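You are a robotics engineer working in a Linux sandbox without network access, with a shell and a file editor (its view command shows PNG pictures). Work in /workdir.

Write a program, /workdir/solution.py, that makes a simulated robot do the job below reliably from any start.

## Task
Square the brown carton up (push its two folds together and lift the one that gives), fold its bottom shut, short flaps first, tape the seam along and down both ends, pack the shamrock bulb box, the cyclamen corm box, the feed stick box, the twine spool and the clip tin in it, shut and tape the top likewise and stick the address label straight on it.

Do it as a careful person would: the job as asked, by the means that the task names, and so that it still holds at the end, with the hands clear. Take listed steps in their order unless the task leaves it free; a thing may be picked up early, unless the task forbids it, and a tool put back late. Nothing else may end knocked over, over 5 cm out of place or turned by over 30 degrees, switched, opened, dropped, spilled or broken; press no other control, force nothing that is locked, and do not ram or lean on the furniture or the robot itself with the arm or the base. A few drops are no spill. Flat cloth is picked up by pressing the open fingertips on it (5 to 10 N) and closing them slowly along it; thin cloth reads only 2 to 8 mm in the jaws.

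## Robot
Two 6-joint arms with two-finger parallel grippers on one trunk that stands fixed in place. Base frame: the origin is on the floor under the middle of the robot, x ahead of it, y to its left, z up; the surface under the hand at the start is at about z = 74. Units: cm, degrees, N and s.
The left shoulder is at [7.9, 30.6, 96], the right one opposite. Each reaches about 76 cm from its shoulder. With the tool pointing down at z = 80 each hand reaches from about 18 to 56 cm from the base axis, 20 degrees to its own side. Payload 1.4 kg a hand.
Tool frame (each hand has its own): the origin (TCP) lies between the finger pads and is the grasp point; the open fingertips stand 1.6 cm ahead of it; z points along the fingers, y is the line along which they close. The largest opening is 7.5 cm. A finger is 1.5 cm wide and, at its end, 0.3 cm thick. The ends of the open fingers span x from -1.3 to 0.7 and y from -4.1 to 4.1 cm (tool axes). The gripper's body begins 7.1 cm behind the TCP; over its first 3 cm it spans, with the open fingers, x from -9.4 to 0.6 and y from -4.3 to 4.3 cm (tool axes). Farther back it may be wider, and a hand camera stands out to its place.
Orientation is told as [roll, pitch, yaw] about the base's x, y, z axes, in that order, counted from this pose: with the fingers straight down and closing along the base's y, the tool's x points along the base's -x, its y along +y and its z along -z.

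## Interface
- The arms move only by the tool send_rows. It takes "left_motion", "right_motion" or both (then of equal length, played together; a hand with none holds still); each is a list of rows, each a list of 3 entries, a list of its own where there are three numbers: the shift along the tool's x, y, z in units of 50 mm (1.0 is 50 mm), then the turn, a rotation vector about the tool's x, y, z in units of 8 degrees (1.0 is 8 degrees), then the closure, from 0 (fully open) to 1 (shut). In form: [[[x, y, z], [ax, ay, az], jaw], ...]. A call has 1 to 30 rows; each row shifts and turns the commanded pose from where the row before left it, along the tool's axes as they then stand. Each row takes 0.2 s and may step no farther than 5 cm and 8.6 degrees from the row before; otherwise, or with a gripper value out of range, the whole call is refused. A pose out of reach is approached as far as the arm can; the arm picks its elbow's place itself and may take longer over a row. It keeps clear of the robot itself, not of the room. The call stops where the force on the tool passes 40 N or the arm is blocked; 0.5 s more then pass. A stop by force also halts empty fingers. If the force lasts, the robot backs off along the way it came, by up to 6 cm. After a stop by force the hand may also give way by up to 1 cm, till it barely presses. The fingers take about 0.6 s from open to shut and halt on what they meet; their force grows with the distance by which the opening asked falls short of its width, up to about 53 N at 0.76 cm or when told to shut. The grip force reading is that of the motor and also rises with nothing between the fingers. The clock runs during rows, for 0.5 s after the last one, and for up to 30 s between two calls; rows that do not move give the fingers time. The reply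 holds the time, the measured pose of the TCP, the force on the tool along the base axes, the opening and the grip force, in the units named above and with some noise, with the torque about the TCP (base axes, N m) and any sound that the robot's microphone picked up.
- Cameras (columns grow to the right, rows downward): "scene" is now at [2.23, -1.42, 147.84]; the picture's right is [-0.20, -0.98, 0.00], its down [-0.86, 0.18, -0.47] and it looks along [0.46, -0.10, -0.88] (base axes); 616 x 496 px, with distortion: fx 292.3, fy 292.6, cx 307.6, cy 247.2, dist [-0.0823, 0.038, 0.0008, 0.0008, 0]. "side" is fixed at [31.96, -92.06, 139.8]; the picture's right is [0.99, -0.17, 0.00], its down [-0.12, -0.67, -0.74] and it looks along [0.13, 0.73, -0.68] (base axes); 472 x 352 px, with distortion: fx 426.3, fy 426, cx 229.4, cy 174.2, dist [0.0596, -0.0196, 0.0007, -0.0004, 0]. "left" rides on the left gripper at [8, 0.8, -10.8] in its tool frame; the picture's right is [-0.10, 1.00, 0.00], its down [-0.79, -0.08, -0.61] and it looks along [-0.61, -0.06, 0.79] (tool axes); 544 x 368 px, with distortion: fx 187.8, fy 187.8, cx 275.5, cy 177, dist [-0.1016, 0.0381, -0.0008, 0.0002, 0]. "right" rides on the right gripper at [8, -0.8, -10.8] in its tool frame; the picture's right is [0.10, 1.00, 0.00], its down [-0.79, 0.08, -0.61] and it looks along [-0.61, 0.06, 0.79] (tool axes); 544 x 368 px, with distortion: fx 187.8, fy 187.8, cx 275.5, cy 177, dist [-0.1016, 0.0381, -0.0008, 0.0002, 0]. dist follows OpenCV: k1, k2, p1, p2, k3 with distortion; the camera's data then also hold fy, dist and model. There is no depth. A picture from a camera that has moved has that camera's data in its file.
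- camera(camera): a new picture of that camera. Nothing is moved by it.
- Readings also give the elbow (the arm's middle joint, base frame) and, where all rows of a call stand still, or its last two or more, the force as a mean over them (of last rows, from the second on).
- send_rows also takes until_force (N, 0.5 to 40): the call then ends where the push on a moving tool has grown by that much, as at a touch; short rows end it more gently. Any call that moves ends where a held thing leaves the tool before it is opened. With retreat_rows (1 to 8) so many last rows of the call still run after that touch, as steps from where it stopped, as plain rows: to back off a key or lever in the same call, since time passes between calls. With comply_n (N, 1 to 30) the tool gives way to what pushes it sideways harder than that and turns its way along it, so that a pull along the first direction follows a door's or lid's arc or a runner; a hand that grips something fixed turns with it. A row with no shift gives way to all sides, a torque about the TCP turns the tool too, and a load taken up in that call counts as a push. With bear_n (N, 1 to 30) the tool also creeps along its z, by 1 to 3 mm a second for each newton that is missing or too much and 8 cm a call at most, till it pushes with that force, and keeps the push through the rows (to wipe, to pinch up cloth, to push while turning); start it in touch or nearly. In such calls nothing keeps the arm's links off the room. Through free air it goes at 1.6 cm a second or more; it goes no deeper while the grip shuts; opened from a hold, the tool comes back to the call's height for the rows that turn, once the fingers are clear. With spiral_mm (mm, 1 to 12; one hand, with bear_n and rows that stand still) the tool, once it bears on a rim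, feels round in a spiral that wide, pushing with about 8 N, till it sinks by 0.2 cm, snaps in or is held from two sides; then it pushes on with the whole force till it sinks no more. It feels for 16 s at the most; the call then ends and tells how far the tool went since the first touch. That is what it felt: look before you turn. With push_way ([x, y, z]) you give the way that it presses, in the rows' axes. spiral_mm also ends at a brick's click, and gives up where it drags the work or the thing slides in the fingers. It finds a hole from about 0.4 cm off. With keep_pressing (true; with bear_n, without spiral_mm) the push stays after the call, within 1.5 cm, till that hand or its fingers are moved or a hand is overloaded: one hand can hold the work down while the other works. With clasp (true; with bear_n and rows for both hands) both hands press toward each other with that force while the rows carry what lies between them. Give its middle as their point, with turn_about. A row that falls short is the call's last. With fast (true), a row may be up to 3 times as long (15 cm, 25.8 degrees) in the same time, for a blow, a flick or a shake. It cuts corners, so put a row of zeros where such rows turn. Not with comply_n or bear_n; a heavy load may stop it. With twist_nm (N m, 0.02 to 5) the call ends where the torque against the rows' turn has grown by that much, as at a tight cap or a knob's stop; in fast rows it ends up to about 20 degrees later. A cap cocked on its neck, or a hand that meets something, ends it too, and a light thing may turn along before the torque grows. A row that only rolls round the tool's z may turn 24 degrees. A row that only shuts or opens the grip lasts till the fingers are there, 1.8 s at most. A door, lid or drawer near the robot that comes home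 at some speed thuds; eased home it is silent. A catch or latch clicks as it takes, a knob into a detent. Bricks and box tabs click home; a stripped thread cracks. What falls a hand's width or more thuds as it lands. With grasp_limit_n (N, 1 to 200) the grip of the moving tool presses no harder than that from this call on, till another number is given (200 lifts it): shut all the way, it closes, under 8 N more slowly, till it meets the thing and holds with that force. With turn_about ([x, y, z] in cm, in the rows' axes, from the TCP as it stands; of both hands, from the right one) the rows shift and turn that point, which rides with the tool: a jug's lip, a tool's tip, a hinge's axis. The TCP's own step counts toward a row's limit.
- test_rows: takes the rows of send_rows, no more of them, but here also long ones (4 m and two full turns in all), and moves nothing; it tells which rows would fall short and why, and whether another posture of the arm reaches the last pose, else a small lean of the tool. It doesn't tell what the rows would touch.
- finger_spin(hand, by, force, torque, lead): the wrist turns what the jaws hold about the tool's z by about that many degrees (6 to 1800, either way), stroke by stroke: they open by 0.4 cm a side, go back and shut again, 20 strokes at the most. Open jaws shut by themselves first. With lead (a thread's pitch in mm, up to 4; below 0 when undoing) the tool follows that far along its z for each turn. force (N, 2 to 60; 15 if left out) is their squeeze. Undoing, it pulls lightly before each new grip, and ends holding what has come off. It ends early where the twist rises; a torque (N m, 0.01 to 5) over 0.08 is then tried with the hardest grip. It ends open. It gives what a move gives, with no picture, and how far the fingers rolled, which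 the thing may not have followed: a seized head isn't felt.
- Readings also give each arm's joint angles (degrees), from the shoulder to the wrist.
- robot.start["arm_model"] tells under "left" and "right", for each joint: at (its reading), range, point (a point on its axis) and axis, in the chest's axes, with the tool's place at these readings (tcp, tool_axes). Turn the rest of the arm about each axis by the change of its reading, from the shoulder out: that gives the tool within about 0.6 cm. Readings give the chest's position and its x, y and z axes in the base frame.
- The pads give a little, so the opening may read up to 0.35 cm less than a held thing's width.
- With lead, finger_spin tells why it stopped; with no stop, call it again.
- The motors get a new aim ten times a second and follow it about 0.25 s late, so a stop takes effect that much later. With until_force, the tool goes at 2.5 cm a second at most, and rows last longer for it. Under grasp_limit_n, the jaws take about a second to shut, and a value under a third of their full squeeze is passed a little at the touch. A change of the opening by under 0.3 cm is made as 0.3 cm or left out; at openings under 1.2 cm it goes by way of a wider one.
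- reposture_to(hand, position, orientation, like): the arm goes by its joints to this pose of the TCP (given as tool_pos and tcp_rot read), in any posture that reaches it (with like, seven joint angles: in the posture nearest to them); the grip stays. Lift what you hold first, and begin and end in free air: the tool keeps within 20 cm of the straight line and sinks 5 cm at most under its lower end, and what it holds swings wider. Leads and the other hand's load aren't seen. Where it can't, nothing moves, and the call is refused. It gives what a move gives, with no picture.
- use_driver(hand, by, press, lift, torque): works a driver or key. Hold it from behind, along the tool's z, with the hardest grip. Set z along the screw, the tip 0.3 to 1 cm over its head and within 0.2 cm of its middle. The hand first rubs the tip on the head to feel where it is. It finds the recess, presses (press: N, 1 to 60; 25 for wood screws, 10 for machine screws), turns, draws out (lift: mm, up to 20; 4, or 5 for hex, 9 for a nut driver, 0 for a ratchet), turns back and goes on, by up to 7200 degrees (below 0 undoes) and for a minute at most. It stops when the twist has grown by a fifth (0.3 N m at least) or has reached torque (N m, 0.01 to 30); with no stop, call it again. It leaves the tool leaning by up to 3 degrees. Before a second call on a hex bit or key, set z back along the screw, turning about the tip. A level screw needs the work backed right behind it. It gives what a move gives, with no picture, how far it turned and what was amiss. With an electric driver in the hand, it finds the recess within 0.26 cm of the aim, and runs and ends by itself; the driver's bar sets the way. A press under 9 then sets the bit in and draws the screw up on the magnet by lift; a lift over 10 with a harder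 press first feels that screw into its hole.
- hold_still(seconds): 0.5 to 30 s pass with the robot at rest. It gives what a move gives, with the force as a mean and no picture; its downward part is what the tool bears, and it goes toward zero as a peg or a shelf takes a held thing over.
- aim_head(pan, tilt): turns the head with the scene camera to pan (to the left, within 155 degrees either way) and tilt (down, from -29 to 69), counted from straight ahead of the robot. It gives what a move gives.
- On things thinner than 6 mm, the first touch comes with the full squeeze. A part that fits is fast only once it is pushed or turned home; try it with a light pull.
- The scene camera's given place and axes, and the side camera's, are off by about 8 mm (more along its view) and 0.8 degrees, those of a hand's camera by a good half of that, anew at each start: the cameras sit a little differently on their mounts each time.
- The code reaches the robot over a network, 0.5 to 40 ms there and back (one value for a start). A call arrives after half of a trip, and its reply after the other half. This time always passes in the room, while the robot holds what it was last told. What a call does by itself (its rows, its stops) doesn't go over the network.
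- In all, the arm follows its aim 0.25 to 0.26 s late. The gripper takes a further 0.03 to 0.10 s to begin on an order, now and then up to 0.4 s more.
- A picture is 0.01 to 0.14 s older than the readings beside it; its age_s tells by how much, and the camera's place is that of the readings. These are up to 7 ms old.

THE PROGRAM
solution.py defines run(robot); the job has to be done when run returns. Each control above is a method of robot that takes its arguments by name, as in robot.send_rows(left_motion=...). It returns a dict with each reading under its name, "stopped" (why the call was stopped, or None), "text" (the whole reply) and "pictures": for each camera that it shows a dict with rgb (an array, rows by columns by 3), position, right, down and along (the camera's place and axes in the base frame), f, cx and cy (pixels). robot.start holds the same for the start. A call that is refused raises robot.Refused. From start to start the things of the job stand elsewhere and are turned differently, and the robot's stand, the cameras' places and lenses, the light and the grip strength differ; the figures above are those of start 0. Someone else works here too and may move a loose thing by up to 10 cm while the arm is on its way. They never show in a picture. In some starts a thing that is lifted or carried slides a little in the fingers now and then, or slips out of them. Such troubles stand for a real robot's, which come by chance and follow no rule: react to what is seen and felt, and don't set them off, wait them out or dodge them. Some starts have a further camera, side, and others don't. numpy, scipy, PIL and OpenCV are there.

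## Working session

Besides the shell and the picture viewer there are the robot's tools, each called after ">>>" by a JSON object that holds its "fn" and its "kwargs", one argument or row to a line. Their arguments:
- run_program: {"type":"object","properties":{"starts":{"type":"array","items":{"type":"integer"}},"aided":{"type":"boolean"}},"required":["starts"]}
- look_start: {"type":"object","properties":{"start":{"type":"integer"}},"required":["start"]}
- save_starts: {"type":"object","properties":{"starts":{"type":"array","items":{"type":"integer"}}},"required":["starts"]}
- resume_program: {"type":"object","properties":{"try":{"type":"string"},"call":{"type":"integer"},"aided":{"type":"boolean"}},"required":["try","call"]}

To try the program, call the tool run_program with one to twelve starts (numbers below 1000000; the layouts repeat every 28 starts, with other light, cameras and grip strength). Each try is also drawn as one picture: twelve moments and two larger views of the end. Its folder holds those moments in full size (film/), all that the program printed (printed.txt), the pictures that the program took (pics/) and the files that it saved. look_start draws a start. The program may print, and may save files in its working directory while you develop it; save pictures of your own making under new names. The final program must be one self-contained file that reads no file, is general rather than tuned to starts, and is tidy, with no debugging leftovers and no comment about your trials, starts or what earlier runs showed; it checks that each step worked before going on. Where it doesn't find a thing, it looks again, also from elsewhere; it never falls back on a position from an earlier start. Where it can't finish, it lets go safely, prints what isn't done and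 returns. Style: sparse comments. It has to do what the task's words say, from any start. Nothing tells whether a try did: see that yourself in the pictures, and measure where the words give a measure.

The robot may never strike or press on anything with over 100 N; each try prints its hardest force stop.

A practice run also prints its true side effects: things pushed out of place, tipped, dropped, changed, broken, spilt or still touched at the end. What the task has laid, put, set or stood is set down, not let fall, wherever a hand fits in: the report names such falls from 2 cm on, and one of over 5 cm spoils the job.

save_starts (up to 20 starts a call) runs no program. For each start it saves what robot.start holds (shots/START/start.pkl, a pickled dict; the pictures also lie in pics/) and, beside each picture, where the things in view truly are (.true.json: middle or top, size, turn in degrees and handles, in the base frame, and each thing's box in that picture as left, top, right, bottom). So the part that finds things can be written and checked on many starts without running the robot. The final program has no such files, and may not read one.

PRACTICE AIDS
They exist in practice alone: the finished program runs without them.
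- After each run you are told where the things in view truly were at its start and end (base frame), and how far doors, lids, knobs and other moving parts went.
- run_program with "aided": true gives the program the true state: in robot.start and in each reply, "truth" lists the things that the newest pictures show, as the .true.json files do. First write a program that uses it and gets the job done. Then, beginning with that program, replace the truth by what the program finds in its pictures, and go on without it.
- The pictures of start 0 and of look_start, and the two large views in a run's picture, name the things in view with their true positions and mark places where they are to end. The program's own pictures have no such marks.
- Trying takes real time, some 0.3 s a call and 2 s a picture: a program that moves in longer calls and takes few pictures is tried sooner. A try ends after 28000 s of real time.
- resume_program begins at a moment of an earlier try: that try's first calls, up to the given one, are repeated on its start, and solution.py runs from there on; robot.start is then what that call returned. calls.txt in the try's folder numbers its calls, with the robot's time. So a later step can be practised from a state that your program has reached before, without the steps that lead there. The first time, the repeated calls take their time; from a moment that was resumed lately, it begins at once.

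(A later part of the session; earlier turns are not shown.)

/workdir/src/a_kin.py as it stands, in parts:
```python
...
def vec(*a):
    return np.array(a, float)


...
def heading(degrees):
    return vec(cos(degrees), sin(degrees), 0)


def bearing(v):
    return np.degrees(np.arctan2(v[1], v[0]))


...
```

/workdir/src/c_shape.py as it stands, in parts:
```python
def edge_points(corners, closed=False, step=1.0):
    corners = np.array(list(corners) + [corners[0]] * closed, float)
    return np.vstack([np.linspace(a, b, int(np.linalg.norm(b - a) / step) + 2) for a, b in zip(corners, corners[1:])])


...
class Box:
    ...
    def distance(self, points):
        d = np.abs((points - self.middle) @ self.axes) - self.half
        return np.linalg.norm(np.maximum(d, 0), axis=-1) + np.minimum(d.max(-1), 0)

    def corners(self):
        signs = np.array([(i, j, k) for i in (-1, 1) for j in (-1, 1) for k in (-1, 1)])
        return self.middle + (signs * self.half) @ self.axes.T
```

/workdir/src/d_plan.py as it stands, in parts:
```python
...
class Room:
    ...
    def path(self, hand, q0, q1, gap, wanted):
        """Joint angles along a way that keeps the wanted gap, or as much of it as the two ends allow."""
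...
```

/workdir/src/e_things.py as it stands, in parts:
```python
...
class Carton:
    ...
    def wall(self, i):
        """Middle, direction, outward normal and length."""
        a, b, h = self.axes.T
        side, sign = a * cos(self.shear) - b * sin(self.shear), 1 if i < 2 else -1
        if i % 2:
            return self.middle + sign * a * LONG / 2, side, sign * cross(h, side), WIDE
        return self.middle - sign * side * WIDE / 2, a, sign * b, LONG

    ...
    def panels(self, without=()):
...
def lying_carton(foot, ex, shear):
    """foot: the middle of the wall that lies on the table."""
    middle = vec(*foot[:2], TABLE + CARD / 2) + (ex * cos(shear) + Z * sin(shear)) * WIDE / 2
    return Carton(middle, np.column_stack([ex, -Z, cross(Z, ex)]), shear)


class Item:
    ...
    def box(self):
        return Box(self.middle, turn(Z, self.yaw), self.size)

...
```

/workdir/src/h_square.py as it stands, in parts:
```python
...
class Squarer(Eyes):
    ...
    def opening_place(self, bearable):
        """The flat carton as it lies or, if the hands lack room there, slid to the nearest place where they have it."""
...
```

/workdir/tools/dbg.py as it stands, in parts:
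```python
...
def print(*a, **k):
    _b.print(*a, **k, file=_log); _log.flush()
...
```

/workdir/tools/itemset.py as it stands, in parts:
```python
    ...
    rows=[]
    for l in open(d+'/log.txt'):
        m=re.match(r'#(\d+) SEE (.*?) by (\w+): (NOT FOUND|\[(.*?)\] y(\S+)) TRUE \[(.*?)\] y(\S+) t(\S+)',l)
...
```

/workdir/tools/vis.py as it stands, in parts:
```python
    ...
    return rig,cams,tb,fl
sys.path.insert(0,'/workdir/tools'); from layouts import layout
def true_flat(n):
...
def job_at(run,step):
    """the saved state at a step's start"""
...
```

```bash
cd /workdir && cat src/d_plan.py src/b_rig.py
```

```text
TIP, FRONT = vec(0, 0, 1.6), vec(0.7, 0, 1.6)
PLATFORM = Box((0, 0, 76), np.eye(3), (32, 100, 20))
MAST = Box((0, 0, 115), np.eye(3), (8, 8, 70))
LOWEST = vec(-115, -80, 27, -80, -79, -109)
HIGHEST = vec(115, 108, 166, 80, 79, 109)


class Room:
    """What the arms have to keep clear of, and free paths among it."""

    def __init__(self, rig):
        self.rig = rig
        self.boxes = {}
        self.held = {h: np.zeros((0, 3)) for h in HANDS}
        self.rng = np.random.default_rng(0)

    def forget(self, name):
        self.boxes = {key: box for key, box in self.boxes.items() if not key.startswith(name)}

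    def checker(self, hand, opening, skip=(), extra=(), other=None, apart=2.6):
        """A function that gives, for true joint angles, the arm's points and their gaps.
        The robot keeps its arms apart by their commands, so they need room there too, and more when they press."""
        errors, partner = self.rig.arms[hand].errors, self.rig.arms[HANDS[hand == "left"]]
        own = np.vstack([*hand_points(opening), self.held[hand]])
        boxes = [b for key, b in self.boxes.items() if not key.startswith(tuple(skip))] + [PLATFORM, MAST, *extra]
        axes = np.hstack([b.axes for b in boxes])
        middles = np.hstack([b.middle @ b.axes for b in boxes])
        halves = np.hstack([b.half for b in boxes])
        balls, radii, read = shoulder(hand) - np.outer([2, 8], Z), vec(5, 5), []
        for p, R, jaw, *_ in [self.rig.goal[partner.hand]] if other is None else other:
            q, tool = partner.joints(p, R), np.vstack(hand_points(7.5 * (1 - jaw)))[::3]
            points, thick = arm_balls(partner.hand, q, np.vstack([tool, self.held[partner.hand]]))
            balls, radii = np.vstack([balls, points + partner.errors[6:9]]), np.r_[radii, thick + 1.5]
            read.append(arm_balls(partner.hand, q - partner.errors[:6], tool))

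        def gaps(q):
            points, thick = (part[4:] for part in arm_balls(hand, q, own))
            points = points + errors[6:9]
            d = (np.abs(points @ axes - middles) - halves).reshape(len(points), -1, 3)
            d = np.sqrt((np.maximum(d, 0) ** 2).sum(-1)) + np.minimum(d.max(-1), 0)
            d = np.minimum(d.min(1), (cdist(points, balls) - radii).min(1))
            for at, size in read:
                d = np.minimum(d, (cdist(arm_balls(hand, q - errors[:6], own)[0][4:], at) - size).min(1) - apart)
            return points, d - thick
        return gaps

    def ease(self, hand, tip, R, point=TIP, opening=0.0, stiff=(1, 1, 1), near=None, wanted=2.0, play=90, slack=7, dip=90, **more):
        """Turns the hand about its working point, as little as reach and clearance ask. Gives p, R and a cost."""
        gaps, arm = self.checker(hand, opening, **more), self.rig.arms[hand]
        ends = point + np.outer([-0.5, 0.5], Y) * opening

        def faults(v):
            axes = R @ from_rotvec(v)
            p = tip - axes @ point
            q, spare = solve_arm(hand, p - arm.errors[6:9], axes)[:2]
            points, d = gaps(q)
            away = cdist(points, ends @ axes.T + p).min(1)
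            short = np.maximum(np.minimum(wanted, 0.3 * (away - 2.5)) - d, 0) * (away > 1.5)
            asked = q - arm.errors[:6]
            limits = np.maximum(np.r_[LOWEST + slack - asked, asked - HIGHEST + slack, 8 - spare, -57 * (axes[2, 2] + sin(dip))], 0)
            smooth = 0 * v if near is None else rotvec(near.T @ axes) * 0.06
            return np.r_[v * stiff * 0.05, max(np.hypot(*v[:2]) - play, 0) * 0.5, smooth, limits * 0.5, 2.5 * short.max(), 0.5 * np.linalg.norm(short)]

        first = np.zeros(3) if near is None else rotvec(R.T @ near) * (np.array(stiff) < 5)
        fit = least_squares(lambda u: faults(u - 1000), first + 1000, diff_step=3e-4, x_scale=10, max_nfev=15, ftol=3e-3)
        R = R @ from_rotvec(fit.x - 1000)
        return tip - R @ point, R, fit.cost

    def stroke(self, hand, tips, choices, scenes=None, others=None, after=None, **more):
        """Poses along a working point's path, from the best of several nominal orientations (one, or one a step)."""
        best = (np.inf,)
        for rank, choice in enumerate(choices):
            poses, parts, near = [], [], after
            for i, tip in enumerate(tips):
                here = dict(more, **({"extra": scenes[i]} if scenes else {}), **({"other": [others[i]]} if others else {}))
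                p, near, part = self.ease(hand, tip, choice if np.ndim(choice) == 2 else choice[i], near=near, **here)
                poses.append((p, near))
                parts.append(part)
                cost = (sum(parts) / len(tips) + max(parts)) / 2
                if cost + 0.1 * rank > best[0]:
                    break
            else:
                best = (cost + 0.1 * rank, cost, poses)
        self.cost = best[1]
        return best[2]

    def path(self, hand, q0, q1, gap, wanted):
        """Joint angles along a way that keeps the wanted gap, or as much of it as the two ends allow."""
        zero = self.rig.arms[hand].errors[:6]
        low, high = np.minimum(LOWEST + zero, np.minimum(q0, q1)), np.maximum(HIGHEST + zero, np.maximum(q0, q1))
        weight = vec(1, 1, 0.8, 0.45, 0.35, 0.3)
        ends = [(q, min(wanted, gap(q)) - 0.25) for q in (q0, q1)]

        def length(a, b):
            return np.linalg.norm((a - b) * weight, axis=-1)

        def free(a, b):
            count = int(length(a, b) / 1.5) + 2
            for i in self.rng.permutation(count):
                q = a + (b - a) * i / (count - 1)
                if gap(q) < min([wanted] + [g + 0.06 * wanted * length(q, e) for e, g in ends]):
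                    return False
            return True

        route = [q0, q1] if free(q0, q1) else None
        trees = [[[q0]], [[q1]]]
        for attempt in range(1200):
            if route:
                break
            tree, other = trees[attempt % 2], trees[1 - attempt % 2]
            target = np.clip(q0 + (q1 - q0) * self.rng.random(6) + self.rng.normal(size=6) * (8 + attempt / 15) / weight, low, high)
            near = min(tree, key=lambda branch: length(branch[-1], target))
            target = near[-1] + (target - near[-1]) * min(1, self.rng.uniform(4, 30) / (length(near[-1], target) + 1e-9))
            if free(near[-1], target):
                tree.append(near + [target])
                near = min(other, key=lambda branch: length(branch[-1], target))
                if free(target, near[-1]):
                    route = (tree[-1] + near[::-1])[::1 - 2 * (attempt % 2)]
        if not route and wanted > 0.7:
            return self.path(hand, q0, q1, gap, wanted / 2)
        if not route:
            raise Failed(f"no free way for the {hand} arm")
        for _ in range(40 if len(route) > 2 else 0):
            if len(route) > 2:
                i, j = np.sort(self.rng.choice(len(route) - 1, 2, replace=False))
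                a, b = (route[k] + (route[k + 1] - route[k]) * self.rng.random() for k in (i, j))
                if free(a, b):
                    route = route[:i + 1] + [a, b] + route[j + 1:]
        along = np.r_[0, np.cumsum([max(length(a, b), np.abs(a - b).max() * 0.5) + 1e-9 for a, b in zip(route, route[1:])])]
        stations = np.linspace(0, along[-1], int(along[-1] / 3) + 2)[1:]
        return np.column_stack([np.interp(stations, along, column) for column in np.array(route).T])

    def travel(self, hand, p, R, jaw=None, wanted=3.0, **more):
        rig, arm = self.rig, self.rig.arms[hand]
        jaw = rig.goal[hand][2] if jaw is None else jaw
        near, R = reachable(hand, p - arm.errors[6:9], R)
        if np.linalg.norm(near + arm.errors[6:9] - p) > 2:
            raise Failed(f"the {hand} arm does not reach {np.round(p)}")
        p = near + arm.errors[6:9]
        gaps = self.checker(hand, max(rig.opening(hand), 7.5 * (1 - jaw)), **more)
        route = self.path(hand, arm.joints(*rig.goal[hand][:2]), arm.joints(p, R), lambda q: gaps(q)[1].min(), wanted)
        poses = [chain(hand, q)[2:] for q in route]
        arrived = rig.follow({hand: [(at + arm.errors[6:9], axes, jaw, NO_PUSH) for at, axes in poses]}, step=4.8, spin=8.3)
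        if arrived:
            rig.settle(hand)
        return arrived


class Failed(Exception):
    pass


# Ranges of log(green / red), log(green / blue) and log brightness, counted from the table's colour.
COLOURS = {
    "table": ((-0.12, 0.11), (-0.15, 0.15), (-1.6, 0.45)),
    "green": ((0.12, 1.0), (-0.08, 0.7), (-2.0, 0.6)),
    "pink": ((-1.5, -0.38), (-1.2, -0.27), (-1.5, 1.0)),
    "blue": ((-0.14, 0.8), (-1.3, -0.32), (-2.0, 0.8)),
    "yellow": ((-0.4, -0.1), (0.25, 2.0), (-1.2, 0.9)),
    "tan": ((-0.58, -0.3), (0.0, 0.36), (-1.0, 0.7)),
    "white": ((-0.36, -0.12), (-0.34, -0.03), (0.15, 1.2)),
    "grey": ((-0.36, -0.05), (-0.5, -0.14), (-3.0, 1.2)),
    "card": ((-0.62, -0.24), (-0.08, 0.42), (-1.3, 0.6)),
    "tape": ((-1.2, -0.45), (0.42, 2.0), (-1.6, 0.5)),
    "red": ((-3.0, -0.85), (-0.6, 0.3), (-2.0, 0.5)),
    "warm": ((-3.0, -0.4), (-0.7, 2.0), (-2.0, 1.0)),
}


class Camera:
    def __init__(self, data):
        self.rgb = np.ascontiguousarray(data["rgb"])
        self.pos = np.array(data["position"], float)
        axes = np.column_stack([data["right"], data["down"], data["along"]])
        self.R = Rotation.from_matrix(axes).as_matrix()
        self.K = np.array([[data["f"], 0, data["cx"]], [0, data.get("fy", data["f"]), data["cy"]], [0, 0, 1]])
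        self.dist = np.array(data.get("dist", np.zeros(5)), float)
        self.smooth = cv2.GaussianBlur(self.rgb.astype(np.float32), (0, 0), 0.7) + 4
        red, green, blue = cv2.split(np.log(self.smooth))
        tone = np.dstack([green - red, green - blue, (red + green + blue) / 3])
        table = np.float32((0.23, 0.21, 4.9))
        for wide in ((0.14, 0.26, 1), (0.11, 0.12, 1), (0.1, 0.1, 1)):
            like = tone[(np.abs(tone - table) < wide).all(-1)]
            table = np.median(like, 0) if len(like) > 3000 else table
        self.tone = tone - table

    def mask(self, *colours):
        return np.any([cv2.inRange(self.tone, *zip(*COLOURS[name])) if name in COLOURS else getattr(self, name) for name in colours], 0)

    @cached_property
    def printed(self):
        """Fine white print on green, which blurs to the table's colour."""
        light, table = self.tone[..., 2], self.mask("table")
        grain = cv2.GaussianBlur(np.abs(light - cv2.medianBlur(light, 5)), (0, 0), 1.5)
        return table & (light > -0.25) & (grain > 0.012 + 1.5 * np.median(grain[table]))

    @cached_property
    def sheen(self):
        """Green in glare: of the table's colour, but bluer than the table round it."""
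        table = self.mask("table")
        blue = cv2.GaussianBlur(self.tone[..., 0] - self.tone[..., 1], (0, 0), 1.0)
        around = cv2.medianBlur(np.uint8(np.clip(blue * table * 400 + 128, 0, 255)), 121) / 400 - 0.32
        return cv2.morphologyEx(np.uint8(table & (blue > around + 0.055)), cv2.MORPH_OPEN, np.ones((3, 3))) > 0

    def project(self, points):
        c = (np.asarray(points, float) - self.pos) @ self.R
        depth = np.maximum(c[..., 2], 1e-3)
        x, y = np.clip(c[..., 0] / depth, -4, 4), np.clip(c[..., 1] / depth, -4, 4)
        k1, k2, p1, p2, k3 = self.dist
        r2 = x * x + y * y
        k = np.polyval([k3, k2, k1, 1], np.minimum(r2, 4))
        u = x * k + 2 * p1 * x * y + p2 * (r2 + 2 * x * x)
        v = y * k + p1 * (r2 + 2 * y * y) + 2 * p2 * x * y
        return np.stack([u * self.K[0, 0] + self.K[0, 2], v * self.K[1, 1] + self.K[1, 2]], -1)

    def rays(self, pixels):
        px = np.asarray(pixels, float)
        stop = (cv2.TERM_CRITERIA_COUNT, 20, 0)
        xy = cv2.undistortPointsIter(px.reshape(-1, 1, 2), self.K, self.dist, None, None, stop).reshape(px.shape)
        return np.concatenate([xy, np.ones(px.shape[:-1] + (1,))], -1) @ self.R.T

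    def on_plane(self, pixels, point, normal=Z):
        if np.ndim(point) == 0:
            point = Z * point
        d = self.rays(pixels)
        return self.pos + d * (((point - self.pos) @ normal) / (d @ normal))[..., None]

    def cast(self, points, z):
        """Where the points appear on a level plane."""
        d = points - self.pos
        return self.pos + d * ((z - self.pos[2]) / np.minimum(d[..., 2:], -0.5))


GIVE = np.degrees(1 / vec(80, 80, 80, 10, 10, 10))
SCATTER = np.diag(vec(0.22, 0.22, 0.22, 0.38, 0.38, 0.38) ** 2)
NO_PUSH = (np.zeros(3), np.zeros(3))


class Arm:
    """One arm's errors (joint zeros, base shift, camera mount) and the load that bends it."""

    def __init__(self, hand):
        self.hand = hand
        self.errors = np.zeros(15)
        self.weight = NO_PUSH

    def true_pose(self, p, R, errors=None):
        errors = self.errors if errors is None else errors
        _, _, p, R = chain(self.hand, solve_arm(self.hand, p, R)[0] + errors[:6])
        return p + errors[6:9], R

    def joints(self, p, R):
        return solve_arm(self.hand, p - self.errors[6:9], R)[0]

    def command(self, p, R, push):
        """The pose to ask for so that the tool comes to p, R, pushing with (force, point in the tool)."""
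        q = self.joints(p, R)
        torque = np.zeros(6)
        for force, point in (self.weight, (-push[0], push[1])):
            torque += joint_torques(self.hand, q, p - self.errors[6:9] + R @ point, force)
        return chain(self.hand, q - self.errors[:6] - GIVE * torque)[2:]

    def reach(self, p, R, push=NO_PUSH):
        """How many degrees the nearest joint stays from its limit."""
        plain = margin(self.hand, p - self.errors[6:9], R)
        return plain if plain < -5 else min(plain + 6, margin(self.hand, *self.command(p, R, push)))


class Rig:
    """Turns way points in true coordinates into rows."""

    def __init__(self, robot):
        self.robot = robot
        self.last = robot.start
        self.arms = {h: Arm(h) for h in HANDS}
        self.head_error = np.zeros(6)
        self.heard = ""
        self.cmd = {h: self.reading(h) for h in HANDS}
        self.doubts = {h: (self.cmd[h][0], 0 * SCATTER) for h in HANDS}
        self.goal = {}
        for h in HANDS:
            self.sync(h, 0.0)

    def sync(self, hand, jaw=None):
        self.goal[hand] = [*self.pose(hand), self.goal[hand][2] if jaw is None else jaw, NO_PUSH]

    def settle(self, hand):
        """Near its limits the robot changes its aim, at times without saying so. A Kalman filter follows that from rests in free air."""
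        if self.arms[hand].weight[0].any():
            return
        (p0, R0), (p, R), (at, doubt) = self.cmd[hand], self.reading(hand), self.doubts[hand]
        lever = np.eye(6)
        lever[:3, 3:] = np.radians(np.cross(np.eye(3), p - at)).T
        doubt, miss = lever @ doubt @ lever.T + 0.025 * SCATTER, np.r_[p - p0, rotvec(R @ R0.T)]
        if miss @ np.linalg.solve(doubt + SCATTER, miss) > 22:
            doubt = doubt + 25 * SCATTER
        gain = doubt @ np.linalg.inv(doubt + SCATTER)
        self.cmd[hand] = p0 + gain[:3] @ miss, from_rotvec(gain[3:] @ miss) @ R0
        self.doubts[hand] = p, doubt - gain @ doubt

    def reading(self, hand):
        return np.array(self.last[hand + "_tool_pos"], float), rpy(*self.last[hand + "_tcp_rot"])

    def pose(self, hand):
        return self.arms[hand].true_pose(*self.reading(hand))

    def opening(self, hand):
        return self.last[hand + "_opening"]

    def force(self, hand):
        return np.array(self.last.get(hand + "_mean force", self.last[hand + "_ft_force"]), float)

    def look(self, name):
        cam = Camera(self.robot.camera(camera=name)["pictures"][name])
        cam.name, cam.given = name, (cam.pos, cam.R)
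        if name in HANDS:
            cam.reading, cam.opening = self.reading(name), self.opening(name)
        return self.place(cam)

    def place(self, cam, errors=None):
        pos, R = cam.given
        if cam.name in HANDS:
            errors = self.arms[cam.name].errors if errors is None else errors
            p0, R0 = cam.reading
            p1, R1 = self.arms[cam.name].true_pose(p0, R0, errors)
            cam.pos = p1 + R1 @ (R0.T @ (pos - p0) + errors[12:])
            cam.R = R1 @ from_rotvec(errors[9:12]) @ R0.T @ R
        elif cam.name == "scene":
            errors = self.head_error if errors is None else errors
            cam.pos, cam.R = pos + R @ errors[3:], R @ from_rotvec(errors[:3])
        return cam

    def wait(self, seconds):
        self.last = self.robot.hold_still(seconds=seconds)

    def head(self, pan, tilt):
        self.last = self.robot.aim_head(pan=float(pan), tilt=float(tilt))

    def follow(self, paths, step=3.0, spin=7.0, **options):
        """paths: for each hand a list of (position, axes, jaw, push); None keeps the value before."""
        now = {h: self.goal[h] for h in paths}
        tracks = {h: [] for h in paths}
        for i in range(max(map(len, paths.values()))):
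            goal, count = {}, 1
            for h, path in paths.items():
                given = (tuple(path[i]) if i < len(path) else ()) + (None,) * 4
                goal[h] = [now[h][k] if given[k] is None else given[k] for k in range(4)]
                far = max(np.linalg.norm(goal[h][0] - now[h][0]), np.linalg.norm(goal[h][0] - now[h][0] + 0.4 * (goal[h][3][0] - now[h][3][0]))) / step
                round_ = np.linalg.norm(rotvec(now[h][1].T @ goal[h][1])) / spin
                count = max(count, int(np.ceil(max(far, round_) - 1e-6)))
            for h in paths:
                (p0, R0, _, f0), (p1, R1, jaw, f1) = now[h], goal[h]
                twist = rotvec(R0.T @ R1)
                for s in np.arange(1, count + 1) / count:
                    push = (f0[0] + (f1[0] - f0[0]) * s, f1[1] if f1[0].any() else f0[1])
                    tracks[h].append([p0 + (p1 - p0) * s, R0 @ from_rotvec(twist * s), jaw, push])
                now[h] = goal[h]
        return self.play(tracks, options)

    def play(self, tracks, options):
        """Gives False where the arms were stopped, or fell well short of a pose."""
        rows, stations = {h: [] for h in tracks}, []
        at = {h: self.cmd[h] for h in tracks}
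        length = len(next(iter(tracks.values())))
        for i in range(length):
            to = {h: reachable(h, *self.arms[h].command(t[i][0], t[i][1], t[i][3]), t[i][3][1]) for h, t in tracks.items()}
            shift, twist = {h: to[h][0] - at[h][0] for h in tracks}, {h: rotvec(at[h][1].T @ to[h][1]) for h in tracks}
            count = int(max(max(np.linalg.norm(shift[h]) / 4.9, np.linalg.norm(twist[h]) / 8.4) for h in tracks)) + 1
            for _ in range(count):
                for h, (p, R) in at.items():
                    rows[h].append([(R.T @ shift[h] / count / 5).tolist(), (twist[h] / count / 8).tolist(), float(tracks[h][i][2])])
                at = {h: (p + shift[h] / count, R @ from_rotvec(twist[h] / count)) for h, (p, R) in at.items()}
                stations.append((i, at))
            at = to
        chunk = int(np.ceil(len(stations) / np.ceil(len(stations) / 30)))
        for i in range(0, len(stations), chunk):
            self.last = self.robot.send_rows(**{h + "_motion": r[i:i + chunk] for h, r in rows.items()}, **options)
            self.heard += self.last.get("heard", "")
            if self.last["stopped"] or "out of reach" in self.last["text"]:
                short = re.search(r"row (\d+): [^;]*; short by ([\d.]+) cm and ([\d.]+) degrees", self.last["text"])
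                row, far, askew = map(float, short.groups()) if short and not self.last["stopped"] else (1, np.inf, np.inf)
                done, asked = stations[i + int(row) - 1]
                for h in HANDS if self.last["stopped"] else tracks:
                    p, R = self.reading(h)
                    pressing = h in asked and np.linalg.norm(asked[h][0] - p) > far + 0.7
                    self.cmd[h], self.doubts[h] = asked[h] if pressing else (p, R), (p, 10 * SCATTER)
                for h in tracks:
                    self.sync(h, rows[h][i:i + chunk][-1][2])
                if far > 2.5 or askew > 10:
                    return False
                return self.play({h: t[done + 1:] for h, t in tracks.items()}, options) if done + 1 < length else self.arrive(tracks)
        self.cmd.update(at)
        return self.arrive(tracks)

    def arrive(self, tracks):
        self.goal.update({h: track[-1] for h, track in tracks.items()})
        return True

    def move(self, hand, p=None, R=None, jaw=None, push=None, **options):
        return self.follow({hand: [(p, R, jaw, push)]}, **options)
```

```bash
cd /workdir && cat > /tmp/v20.py <<'X'
import sys; sys.path.insert(0,'/workdir/tools')
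from vis import *
import re
for d in sorted(glob.glob('/workdir/runs/10[48]_*')+glob.glob('/workdir/runs/111_*')):
    run=d.split('/')[-1]
    class G: pass
    try:
        import builtins
        _g=glob.glob
        glob.glob=lambda p,_g=_g:_g(p.replace(run+'*',run))
        J,rs=job_at(run,1)
        glob.glob=_g
    except Exception as e: print(run,e); glob.glob=_g; continue
    f=J.carton
    cs=[w*plan(f,skip=('item',))[1] for plan,w in ((J.bracing,1.7),(J.cracking,1),(J.raising,1))]
    log=open(d+'/log.txt').read()
    seg=log.split('=== STEP 1 ')[1].split('=== STEP 2')[0]
    print(run,f.middle.round(1)[:2],round(bearing(f.axes[:,0])),np.round(cs,1),'slides',len(re.findall(r'SEE slide',seg)),'cracks',len(re.findall(r'SEE see_tube<square',seg)), 'table',round(J.table[0]))
X
python3 /tmp/v20.py
```

```text
104_start0 [ 42.4 -35.5] -89 [0.1 0.2 0.4] slides 0 cracks 2 table 30
104_start11 [ 49.3 -29.1] -79 [ 0.1 29.4  6.2] slides 1 cracks 2 table 30
104_start13 [ 52.6 -37.1] -100 [108.5   3.2   0.4] slides 20 cracks 3 table 29
104_start17 [ 39.6 -32.4] -65 [32.7 14.6  0.4] slides 2 cracks 2 table 24
104_start2 [ 51.4 -31.1] -96 [0.1 0.  0.4] slides 0 cracks 2 table 35
104_start20 [ 46.3 -40. ] -67 [ 0.1 61.7  4.3] slides 4 cracks 2 table 24
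104_start22 [ 44.5 -29.8] -90 [0.3 3.9 0.4] slides 0 cracks 2 table 25
104_start3 [ 51.9 -24.9] -88 [0.1 4.8 0.4] slides 0 cracks 2 table 34
104_start6 [ 37.7 -34.5] -71 [17.9 15.4  0.4] slides 1 cracks 2 table 24
104_start7 [ 54.8 -25. ] -90 [0.3 3.8 0.4] slides 0 cracks 2 table 35
104_start8 [ 51.2 -23.4] -67 [ 0.1 51.4  7.1] slides 4 cracks 4 table 29
104_start9 [ 38.9 -26.8] -73 [ 0.1 21.7  0.4] slides 2 cracks 2 table 24
108_start1 [ 44.3 -17.7] -107 [19.  0.  1.] slides 2 cracks 2 table 25
108_start10 [ 42.8 -31.4] -115 [195.2   0.    0.4] slides 6 cracks 2 table 25
108_start12 [ 49.  -32.9] -89 [0.1 0.  0.4] slides 0 cracks 2 table 35
108_start14 [ 50.  -14.9] -90 [0.3 3.6 0.6] slides 0 cracks 2 table 30
108_start15 [ 49.1 -21.8] -112 [251.1   0.    1. ] slides 2 cracks 2 table 29
108_start16 [ 44.5 -25.1] -90 [0.3 3.8 0.4] slides 0 cracks 2 table 25
108_start18 [ 55.8 -26.1] -76 [ 0.1 54.1  4.7] slides 4 cracks 3 table 34
108_start19 [ 45.5 -23. ] -109 [2.8 0.  0.4] slides 0 cracks 2 table 28
108_start21 [ 51.  -25.1] -111 [190.9   0.    0.7] slides 2 cracks 2 table 29
108_start23 [ 41.6 -15.9] -71 [ 0.1 19.   0.4] slides 2 cracks 2 table 24
108_start4 [ 49.5 -15.3] -90 [0.3 3.6 0.5] slides 0 cracks 2 table 29
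108_start5 [ 48.4 -15.2] -90 [0.3 3.3 0.4] slides 0 cracks 2 table 28
111_start13 [ 52.7 -37. ] -100 [108.7   3.2   0.4] slides 2 cracks 2 table 29
111_start19 [ 45.5 -23. ] -109 [2.9 0.  0.4] slides 0 cracks 2 table 28
111_start2 [ 51.4 -31.1] -96 [0.1 0.  0.4] slides 0 cracks 2 table 35
111_start20 [ 46.4 -40. ] -67 [ 0.1 61.9  4. ] slides 2 cracks 2 table 24
111_start23 [ 41.6 -15.9] -71 [ 0.1 19.1  0.4] slides 2 cracks 2 table 24
111_start24 [ 40.8 -29.3] -92 [0.2 0.  0.4] slides 0 cracks 2 table 20
111_start25 [ 52.3 -32.2] -70 [ 0.1 54.4  4.6] slides 4 cracks 2 table 29
111_start26 [ 44.4 -20.1] -90 [0.4 3.8 0.4] slides 0 cracks 2 table 24
111_start27 [ 50.1 -22.5] -88 [ 0.3 10.8  0.4] slides 2 cracks 8 table 35
111_start5 [ 48.4 -15.2] -90 [0.3 3.5 0.4] slides 0 cracks 2 table 28
111_start7 [ 54.8 -24.9] -90 [0.3 3.9 0.4] slides 0 cracks 2 table 35
111_start8 [ 51.2 -23.4] -67 [ 0.1 51.1  7. ] slides 4 cracks 2 table 29
```

```bash
cd /workdir && sed -n '/=== STEP 1 /,/=== STEP 2/p' runs/111_start27/log.txt | grep -E "SEE|Trouble|>>" | cut -c1-190 | head -50
```

```text
#51 SEE shamrock bulb box by left: [48.1 10.7 76. ] y-30 TRUE [48.0, 11.1, 76.0] y163.0 t0
#53 SEE shamrock bulb box by left: [48.6 11.3 76. ] y-17 TRUE [48.0, 11.1, 76.0] y163.0 t0
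#55 SEE shamrock bulb box by left: [48.7 11.3 76. ] y-17 TRUE [48.0, 11.1, 76.0] y163.0 t0
#60 SEE shamrock bulb box by left: [52.6  5.  76. ] y-18 TRUE [52.1, 4.8, 76.0] y163.0 t0
#66 SEE shamrock bulb box by scene: [47.5  5.  76. ] y-21 TRUE [47.5, 5.0, 76.0] y163.0 t0
#69 SEE shamrock bulb box by left: [43.4  6.8 76.4] y-31 TRUE [47.5, 5.0, 76.0] y163.0 t0
#71 SEE shamrock bulb box by left: [46.9  5.8 76.4] y-17 TRUE [47.5, 5.0, 76.0] y163.0 t0
#73 SEE shamrock bulb box by left: [48.1  5.1 76. ] y-16 TRUE [47.5, 5.0, 76.0] y163.0 t0
#84 SEE square<open_up carton [ 50.3 -22.4  74.5] way -88.5 shear 2 fits 0.77/0.00
#95 SEE see_tube<square carton [ 50.6 -22.4  75.1] way -89.6 shear 6 fits 0.89/0.09 0.76/0.00
#99 SEE square<open_up carton [ 50.6 -22.3  75.1] way -89.5 shear 6 fits 0.75/0.00
#110 SEE see_tube<square carton [ 50.6 -22.3  74.3] way -89.5 shear 1 fits 0.89/0.00 0.76/0.00
#114 SEE square<open_up carton [ 50.5 -22.   74.3] way -89.3 shear 1 fits 0.90/0.00
#129 SEE see_tube<square carton [ 50.4 -24.3  74.5] way -85.1 shear 2 fits 0.79/0.00 0.50/0.00
#133 SEE square<open_up carton [ 50.4 -24.1  74.5] way -85.1 shear 2 fits 0.95/0.00
#148 SEE see_tube<square carton [ 50.6 -25.6  74.6] way -82.0 shear 3 fits 0.71/0.02 0.47/0.00
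#152 SEE square<open_up carton [ 50.6 -25.6  74.6] way -82.0 shear 3 fits 0.70/0.01
#163 SEE see_tube<square carton [ 50.9 -25.6  75.1] way -81.6 shear 6 fits 0.72/0.00 0.96/0.03
#167 SEE square<open_up carton [ 50.9 -25.6  74.5] way -81.6 shear 2 fits 0.46/0.00
#170 SEE square<open_up carton [ 50.7 -25.6  74.5] way -81.9 shear 2 fits 0.89/0.00
#181 SEE see_tube<square carton [ 50.9 -25.6  75.1] way -81.6 shear 6 fits 0.73/0.00 0.97/0.04
#185 SEE square<open_up carton [ 50.9 -25.6  74.5] way -81.6 shear 2 fits 0.46/0.00
Trouble in squaring the carton: the carton does not open.
#189 SEE see_tube<find_carton carton [ 50.7 -25.6  74.5] way -81.8 shear 2 fits 0.85/0.00 0.92/0.00 0.30/0.40 0.45/0.25 0.46/0.22
#195 SEE see_tube<find_carton carton [ 50.7 -25.6  74.5] way -81.8 shear 2 fits 0.96/0.00 0.96/0.00 0.38/0.38 0.48/0.23 0.48/0.22
#196 SEE gun by scene: [ 54.9 -54.5   0.6]
#196 SEE shamrock bulb box by scene: [37.4 22.1 76. ] y84 TRUE [37.2, 21.9, 76.0] y81.0 t0
#196 SEE cyclamen corm box by scene: [64.3 28.2 76. ] y83 TRUE [64.0, 28.0, 76.0] y-97.0 t0
#196 SEE feed stick box by scene: [47.9 24.1 75.2] y47 TRUE [47.8, 24.0, 75.2] y-131.0 t0
#196 SEE twine spool by scene: [61.3 17.  75.9] y0 TRUE [61.0, 16.8, 75.9] y116.0 t0
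#196 SEE clip tin by scene: [69.8 19.1 75.5] y1 TRUE [69.3, 18.8, 75.5] y-114.0 t0
#201 SEE slide<open_up carton [ 50.7 -25.5  74.5] way -81.9 shear 2 fits 0.59/0.00
#208 SEE slide<open_up carton [ 45.  -22.   74.5] way -95.6 shear 2 fits 0.59/0.00
#212 SEE square<open_up carton [ 45.  -22.   74.5] way -95.7 shear 2 fits 0.57/0.00
#227 SEE see_tube<square carton [ 46.7 -20.6  76. ] way -97.4 shear 12 fits 0.63/0.00 0.60/0.00
#241 SEE see_tube<square carton [ 45.4 -20.8  82.9] way -101.6 shear 88 fits 0.71/0.00 0.73/0.00 0.09/0.49
```

```bash
cd /workdir && cat > /tmp/v21.py <<'X'
import sys; sys.path.insert(0,'/workdir/tools')
from vis import *
J,rs=job_at('111_start27',1)
old=J.squaring_cost
def sc(f,b=np.inf):
    c=old(f,b); print(f.middle.round(1),round(bearing(f.axes[:,0])),round(c,1)); return c
J.squaring_cost=sc
r=J.opening_place(7); print(r is J.carton, r.middle)
print({k:(b.middle.round(1),b.half.round(1)) for k,b in J.room.boxes.items() if not k.startswith('item')})
X
python3 /tmp/v21.py; grep -n "STEP 1" -A3 runs/111_start27/log.txt | cut -c1-200
```

```text
[ 50.1 -22.5  74.5] -88 10.8
[ 46.2 -26.5  74.5] -88 15.4
True [ 50.12 -22.48  74.48]
{'table': (array([ 69.8, -24.9,  70. ]), array([35., 60.,  4.])), 'poster': (array([ 89.5, -25.6,  86.7]), array([ 1.7, 22. , 15.8])), 'feeder': (array([63. ,  4.5, 77.8]), array([5.4, 5.9, 3.8])), 'feeder label': (array([60.2,  4.6, 77.8]), array([5.7, 3.8, 3.8])), 'gun roll': (array([ 58.4, -53.3,  76.9]), array([5.2, 3.1, 2.9])), 'gun roll across': (array([ 58.4, -53.3,  76.9]), array([5.2, 3.1, 2.9])), 'gun nose': (array([ 65.1, -57.6,  76.9]), array([5. , 2.5, 2.9])), 'gun handle': (array([ 46.2, -56. ,  76.9]), array([7. , 1.5, 1.7]))}
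25:=== STEP 1 squaring the carton at call 47 clock 106 cpu 7
26-#48 113s go<rest | r p[ 24.  -52.2 102.9] e[ 0.  -0.2 -0.1] a1 F[-0. -4.  2.] o7.5
27-#50 120s go<pick | l p[47.6 11.3 84.2] e[0.1 0.  0.1] a0 F[-2.  1. -0.] o6.99
28-#51 SEE shamrock bulb box by left: [48.1 10.7 76. ] y-30 TRUE [48.0, 11.1, 76.0] y163.0 t0
--
742:=== STEP 10 sticking the label on at call 707 clock 1681 cpu 95
743-#708 SEE label<attempt carton [ 43.8 -18.   79.3] way -44.5 shear 90 fits 0.75/0.00
744-     carton [ 43.7 -18.   79.2] moved[-0.1 -0.  -0.1] turned[-0.  0. -0.] shear 90 flaps [[90, 90, 90, 90], [90, 90, 90, 90]] (4 parts, res 0.1)
745-#709 SEE feeder by scene: [60.2  4.7 -3.4] TRUE [59.9, 4.5, 81.5] y-92.0 t0
```

```bash
cd /workdir && cat >> /tmp/v21.py <<'X'
flat=J.carton; foot, way = flat.wall(0)[0], bearing(flat.axes[:, 0])
fixed={k:b for k,b in J.room.boxes.items() if not k.startswith(('table','item'))}
def gap(c):
    points = np.vstack([edge_points(box.corners()[[0, 2, 6, 4]], True, 2) for box in c.panels()])
    return min((round(b.distance(points).min(),1),k) for k,b in fixed.items()), points[:,:2].min(0).round(1), points[:,:2].max(0).round(1)
print(gap(flat))
for dx,dy,yaw in product((0,-4,-8),(0,-4,4),(0,-98-way)):
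    half, there = (lying_carton(foot + vec(dx, dy, 0) * s, heading(way + yaw * s), 2) for s in (0.5, 1))
    print(dx,dy,round(yaw),gap(half)[0],gap(there),there.middle.round(1), round(old(there),1))
X
python3 /tmp/v21.py | tail -19
```

```text
((np.float64(-0.0), 'feeder'), array([ 35.9, -43.6]), array([64.4, -1.3]))
0 0 0 (np.float64(-0.0), 'feeder') ((np.float64(-0.0), 'feeder'), array([ 35.9, -43.6]), array([64.4, -1.3])) [ 50.1 -22.5  74.5] 10.8
0 0 -10 (np.float64(1.1), 'feeder') ((np.float64(1.4), 'feeder'), array([ 32.2, -44.8]), array([65.1, -0. ])) [ 48.7 -22.4  74.5] 4.6
0 -4 0 (np.float64(2.0), 'feeder') ((np.float64(0.7), 'gun roll across'), array([ 35.9, -47.6]), array([64.4, -5.3])) [ 50.1 -26.5  74.5] 19.2
0 -4 -10 (np.float64(2.2), 'gun roll across') ((np.float64(-0.7), 'gun roll across'), array([ 32.2, -48.8]), array([65.1, -4. ])) [ 48.7 -26.4  74.5] 11.1
0 4 0 (np.float64(-0.3), 'feeder') ((np.float64(-0.4), 'feeder label'), array([ 35.9, -39.6]), array([64.4,  2.7])) [ 50.1 -18.5  74.5] 2.1
0 4 -10 (np.float64(-0.3), 'feeder') ((np.float64(-0.4), 'feeder label'), array([ 32.2, -40.8]), array([65.1,  4. ])) [ 48.7 -18.4  74.5] 0.6
-4 0 0 (np.float64(0.1), 'feeder') ((np.float64(0.2), 'feeder'), array([ 31.9, -43.6]), array([60.4, -1.3])) [ 46.1 -22.5  74.5] 7.9
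-4 0 -10 (np.float64(1.2), 'feeder') ((np.float64(2.2), 'feeder'), array([ 28.2, -44.8]), array([61.1, -0. ])) [ 44.7 -22.4  74.5] 0.4
-4 -4 0 (np.float64(2.1), 'feeder') ((np.float64(1.1), 'gun roll across'), array([ 31.9, -47.6]), array([60.4, -5.3])) [ 46.1 -26.5  74.5] 17.4
-4 -4 -10 (np.float64(2.1), 'gun roll across') ((np.float64(-0.1), 'gun roll across'), array([ 28.2, -48.8]), array([61.1, -4. ])) [ 44.7 -26.4  74.5] 0.7
-4 4 0 (np.float64(-0.3), 'feeder') ((np.float64(-0.4), 'feeder label'), array([ 31.9, -39.6]), array([60.4,  2.7])) [ 46.1 -18.5  74.5] 0.4
-4 4 -10 (np.float64(-0.3), 'feeder') ((np.float64(-0.3), 'feeder'), array([ 28.2, -40.8]), array([61.1,  4. ])) [ 44.7 -18.4  74.5] 0.5
-8 0 0 (np.float64(0.2), 'feeder') ((np.float64(2.1), 'feeder'), array([ 27.9, -43.6]), array([56.4, -1.3])) [ 42.1 -22.5  74.5] 2.1
-8 0 -10 (np.float64(1.3), 'feeder') ((np.float64(2.7), 'feeder'), array([ 24.2, -44.8]), array([57.1, -0. ])) [ 40.7 -22.4  74.5] 0.4
-8 -4 0 (np.float64(2.2), 'feeder') ((np.float64(1.3), 'gun roll across'), array([ 27.9, -47.6]), array([56.4, -5.3])) [ 42.1 -26.5  74.5] 7.2
-8 -4 -10 (np.float64(2.2), 'gun roll across') ((np.float64(2.3), 'gun roll'), array([ 24.2, -48.8]), array([57.1, -4. ])) [ 40.7 -26.4  74.5] 0.4
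-8 4 0 (np.float64(-0.3), 'feeder') ((np.float64(-0.4), 'feeder label'), array([ 27.9, -39.6]), array([56.4,  2.7])) [ 42.1 -18.5  74.5] 0.4
-8 4 -10 (np.float64(-0.3), 'feeder') ((np.float64(0.3), 'feeder'), array([ 24.2, -40.8]), array([57.1,  4. ])) [ 40.7 -18.4  74.5] 0.4
```

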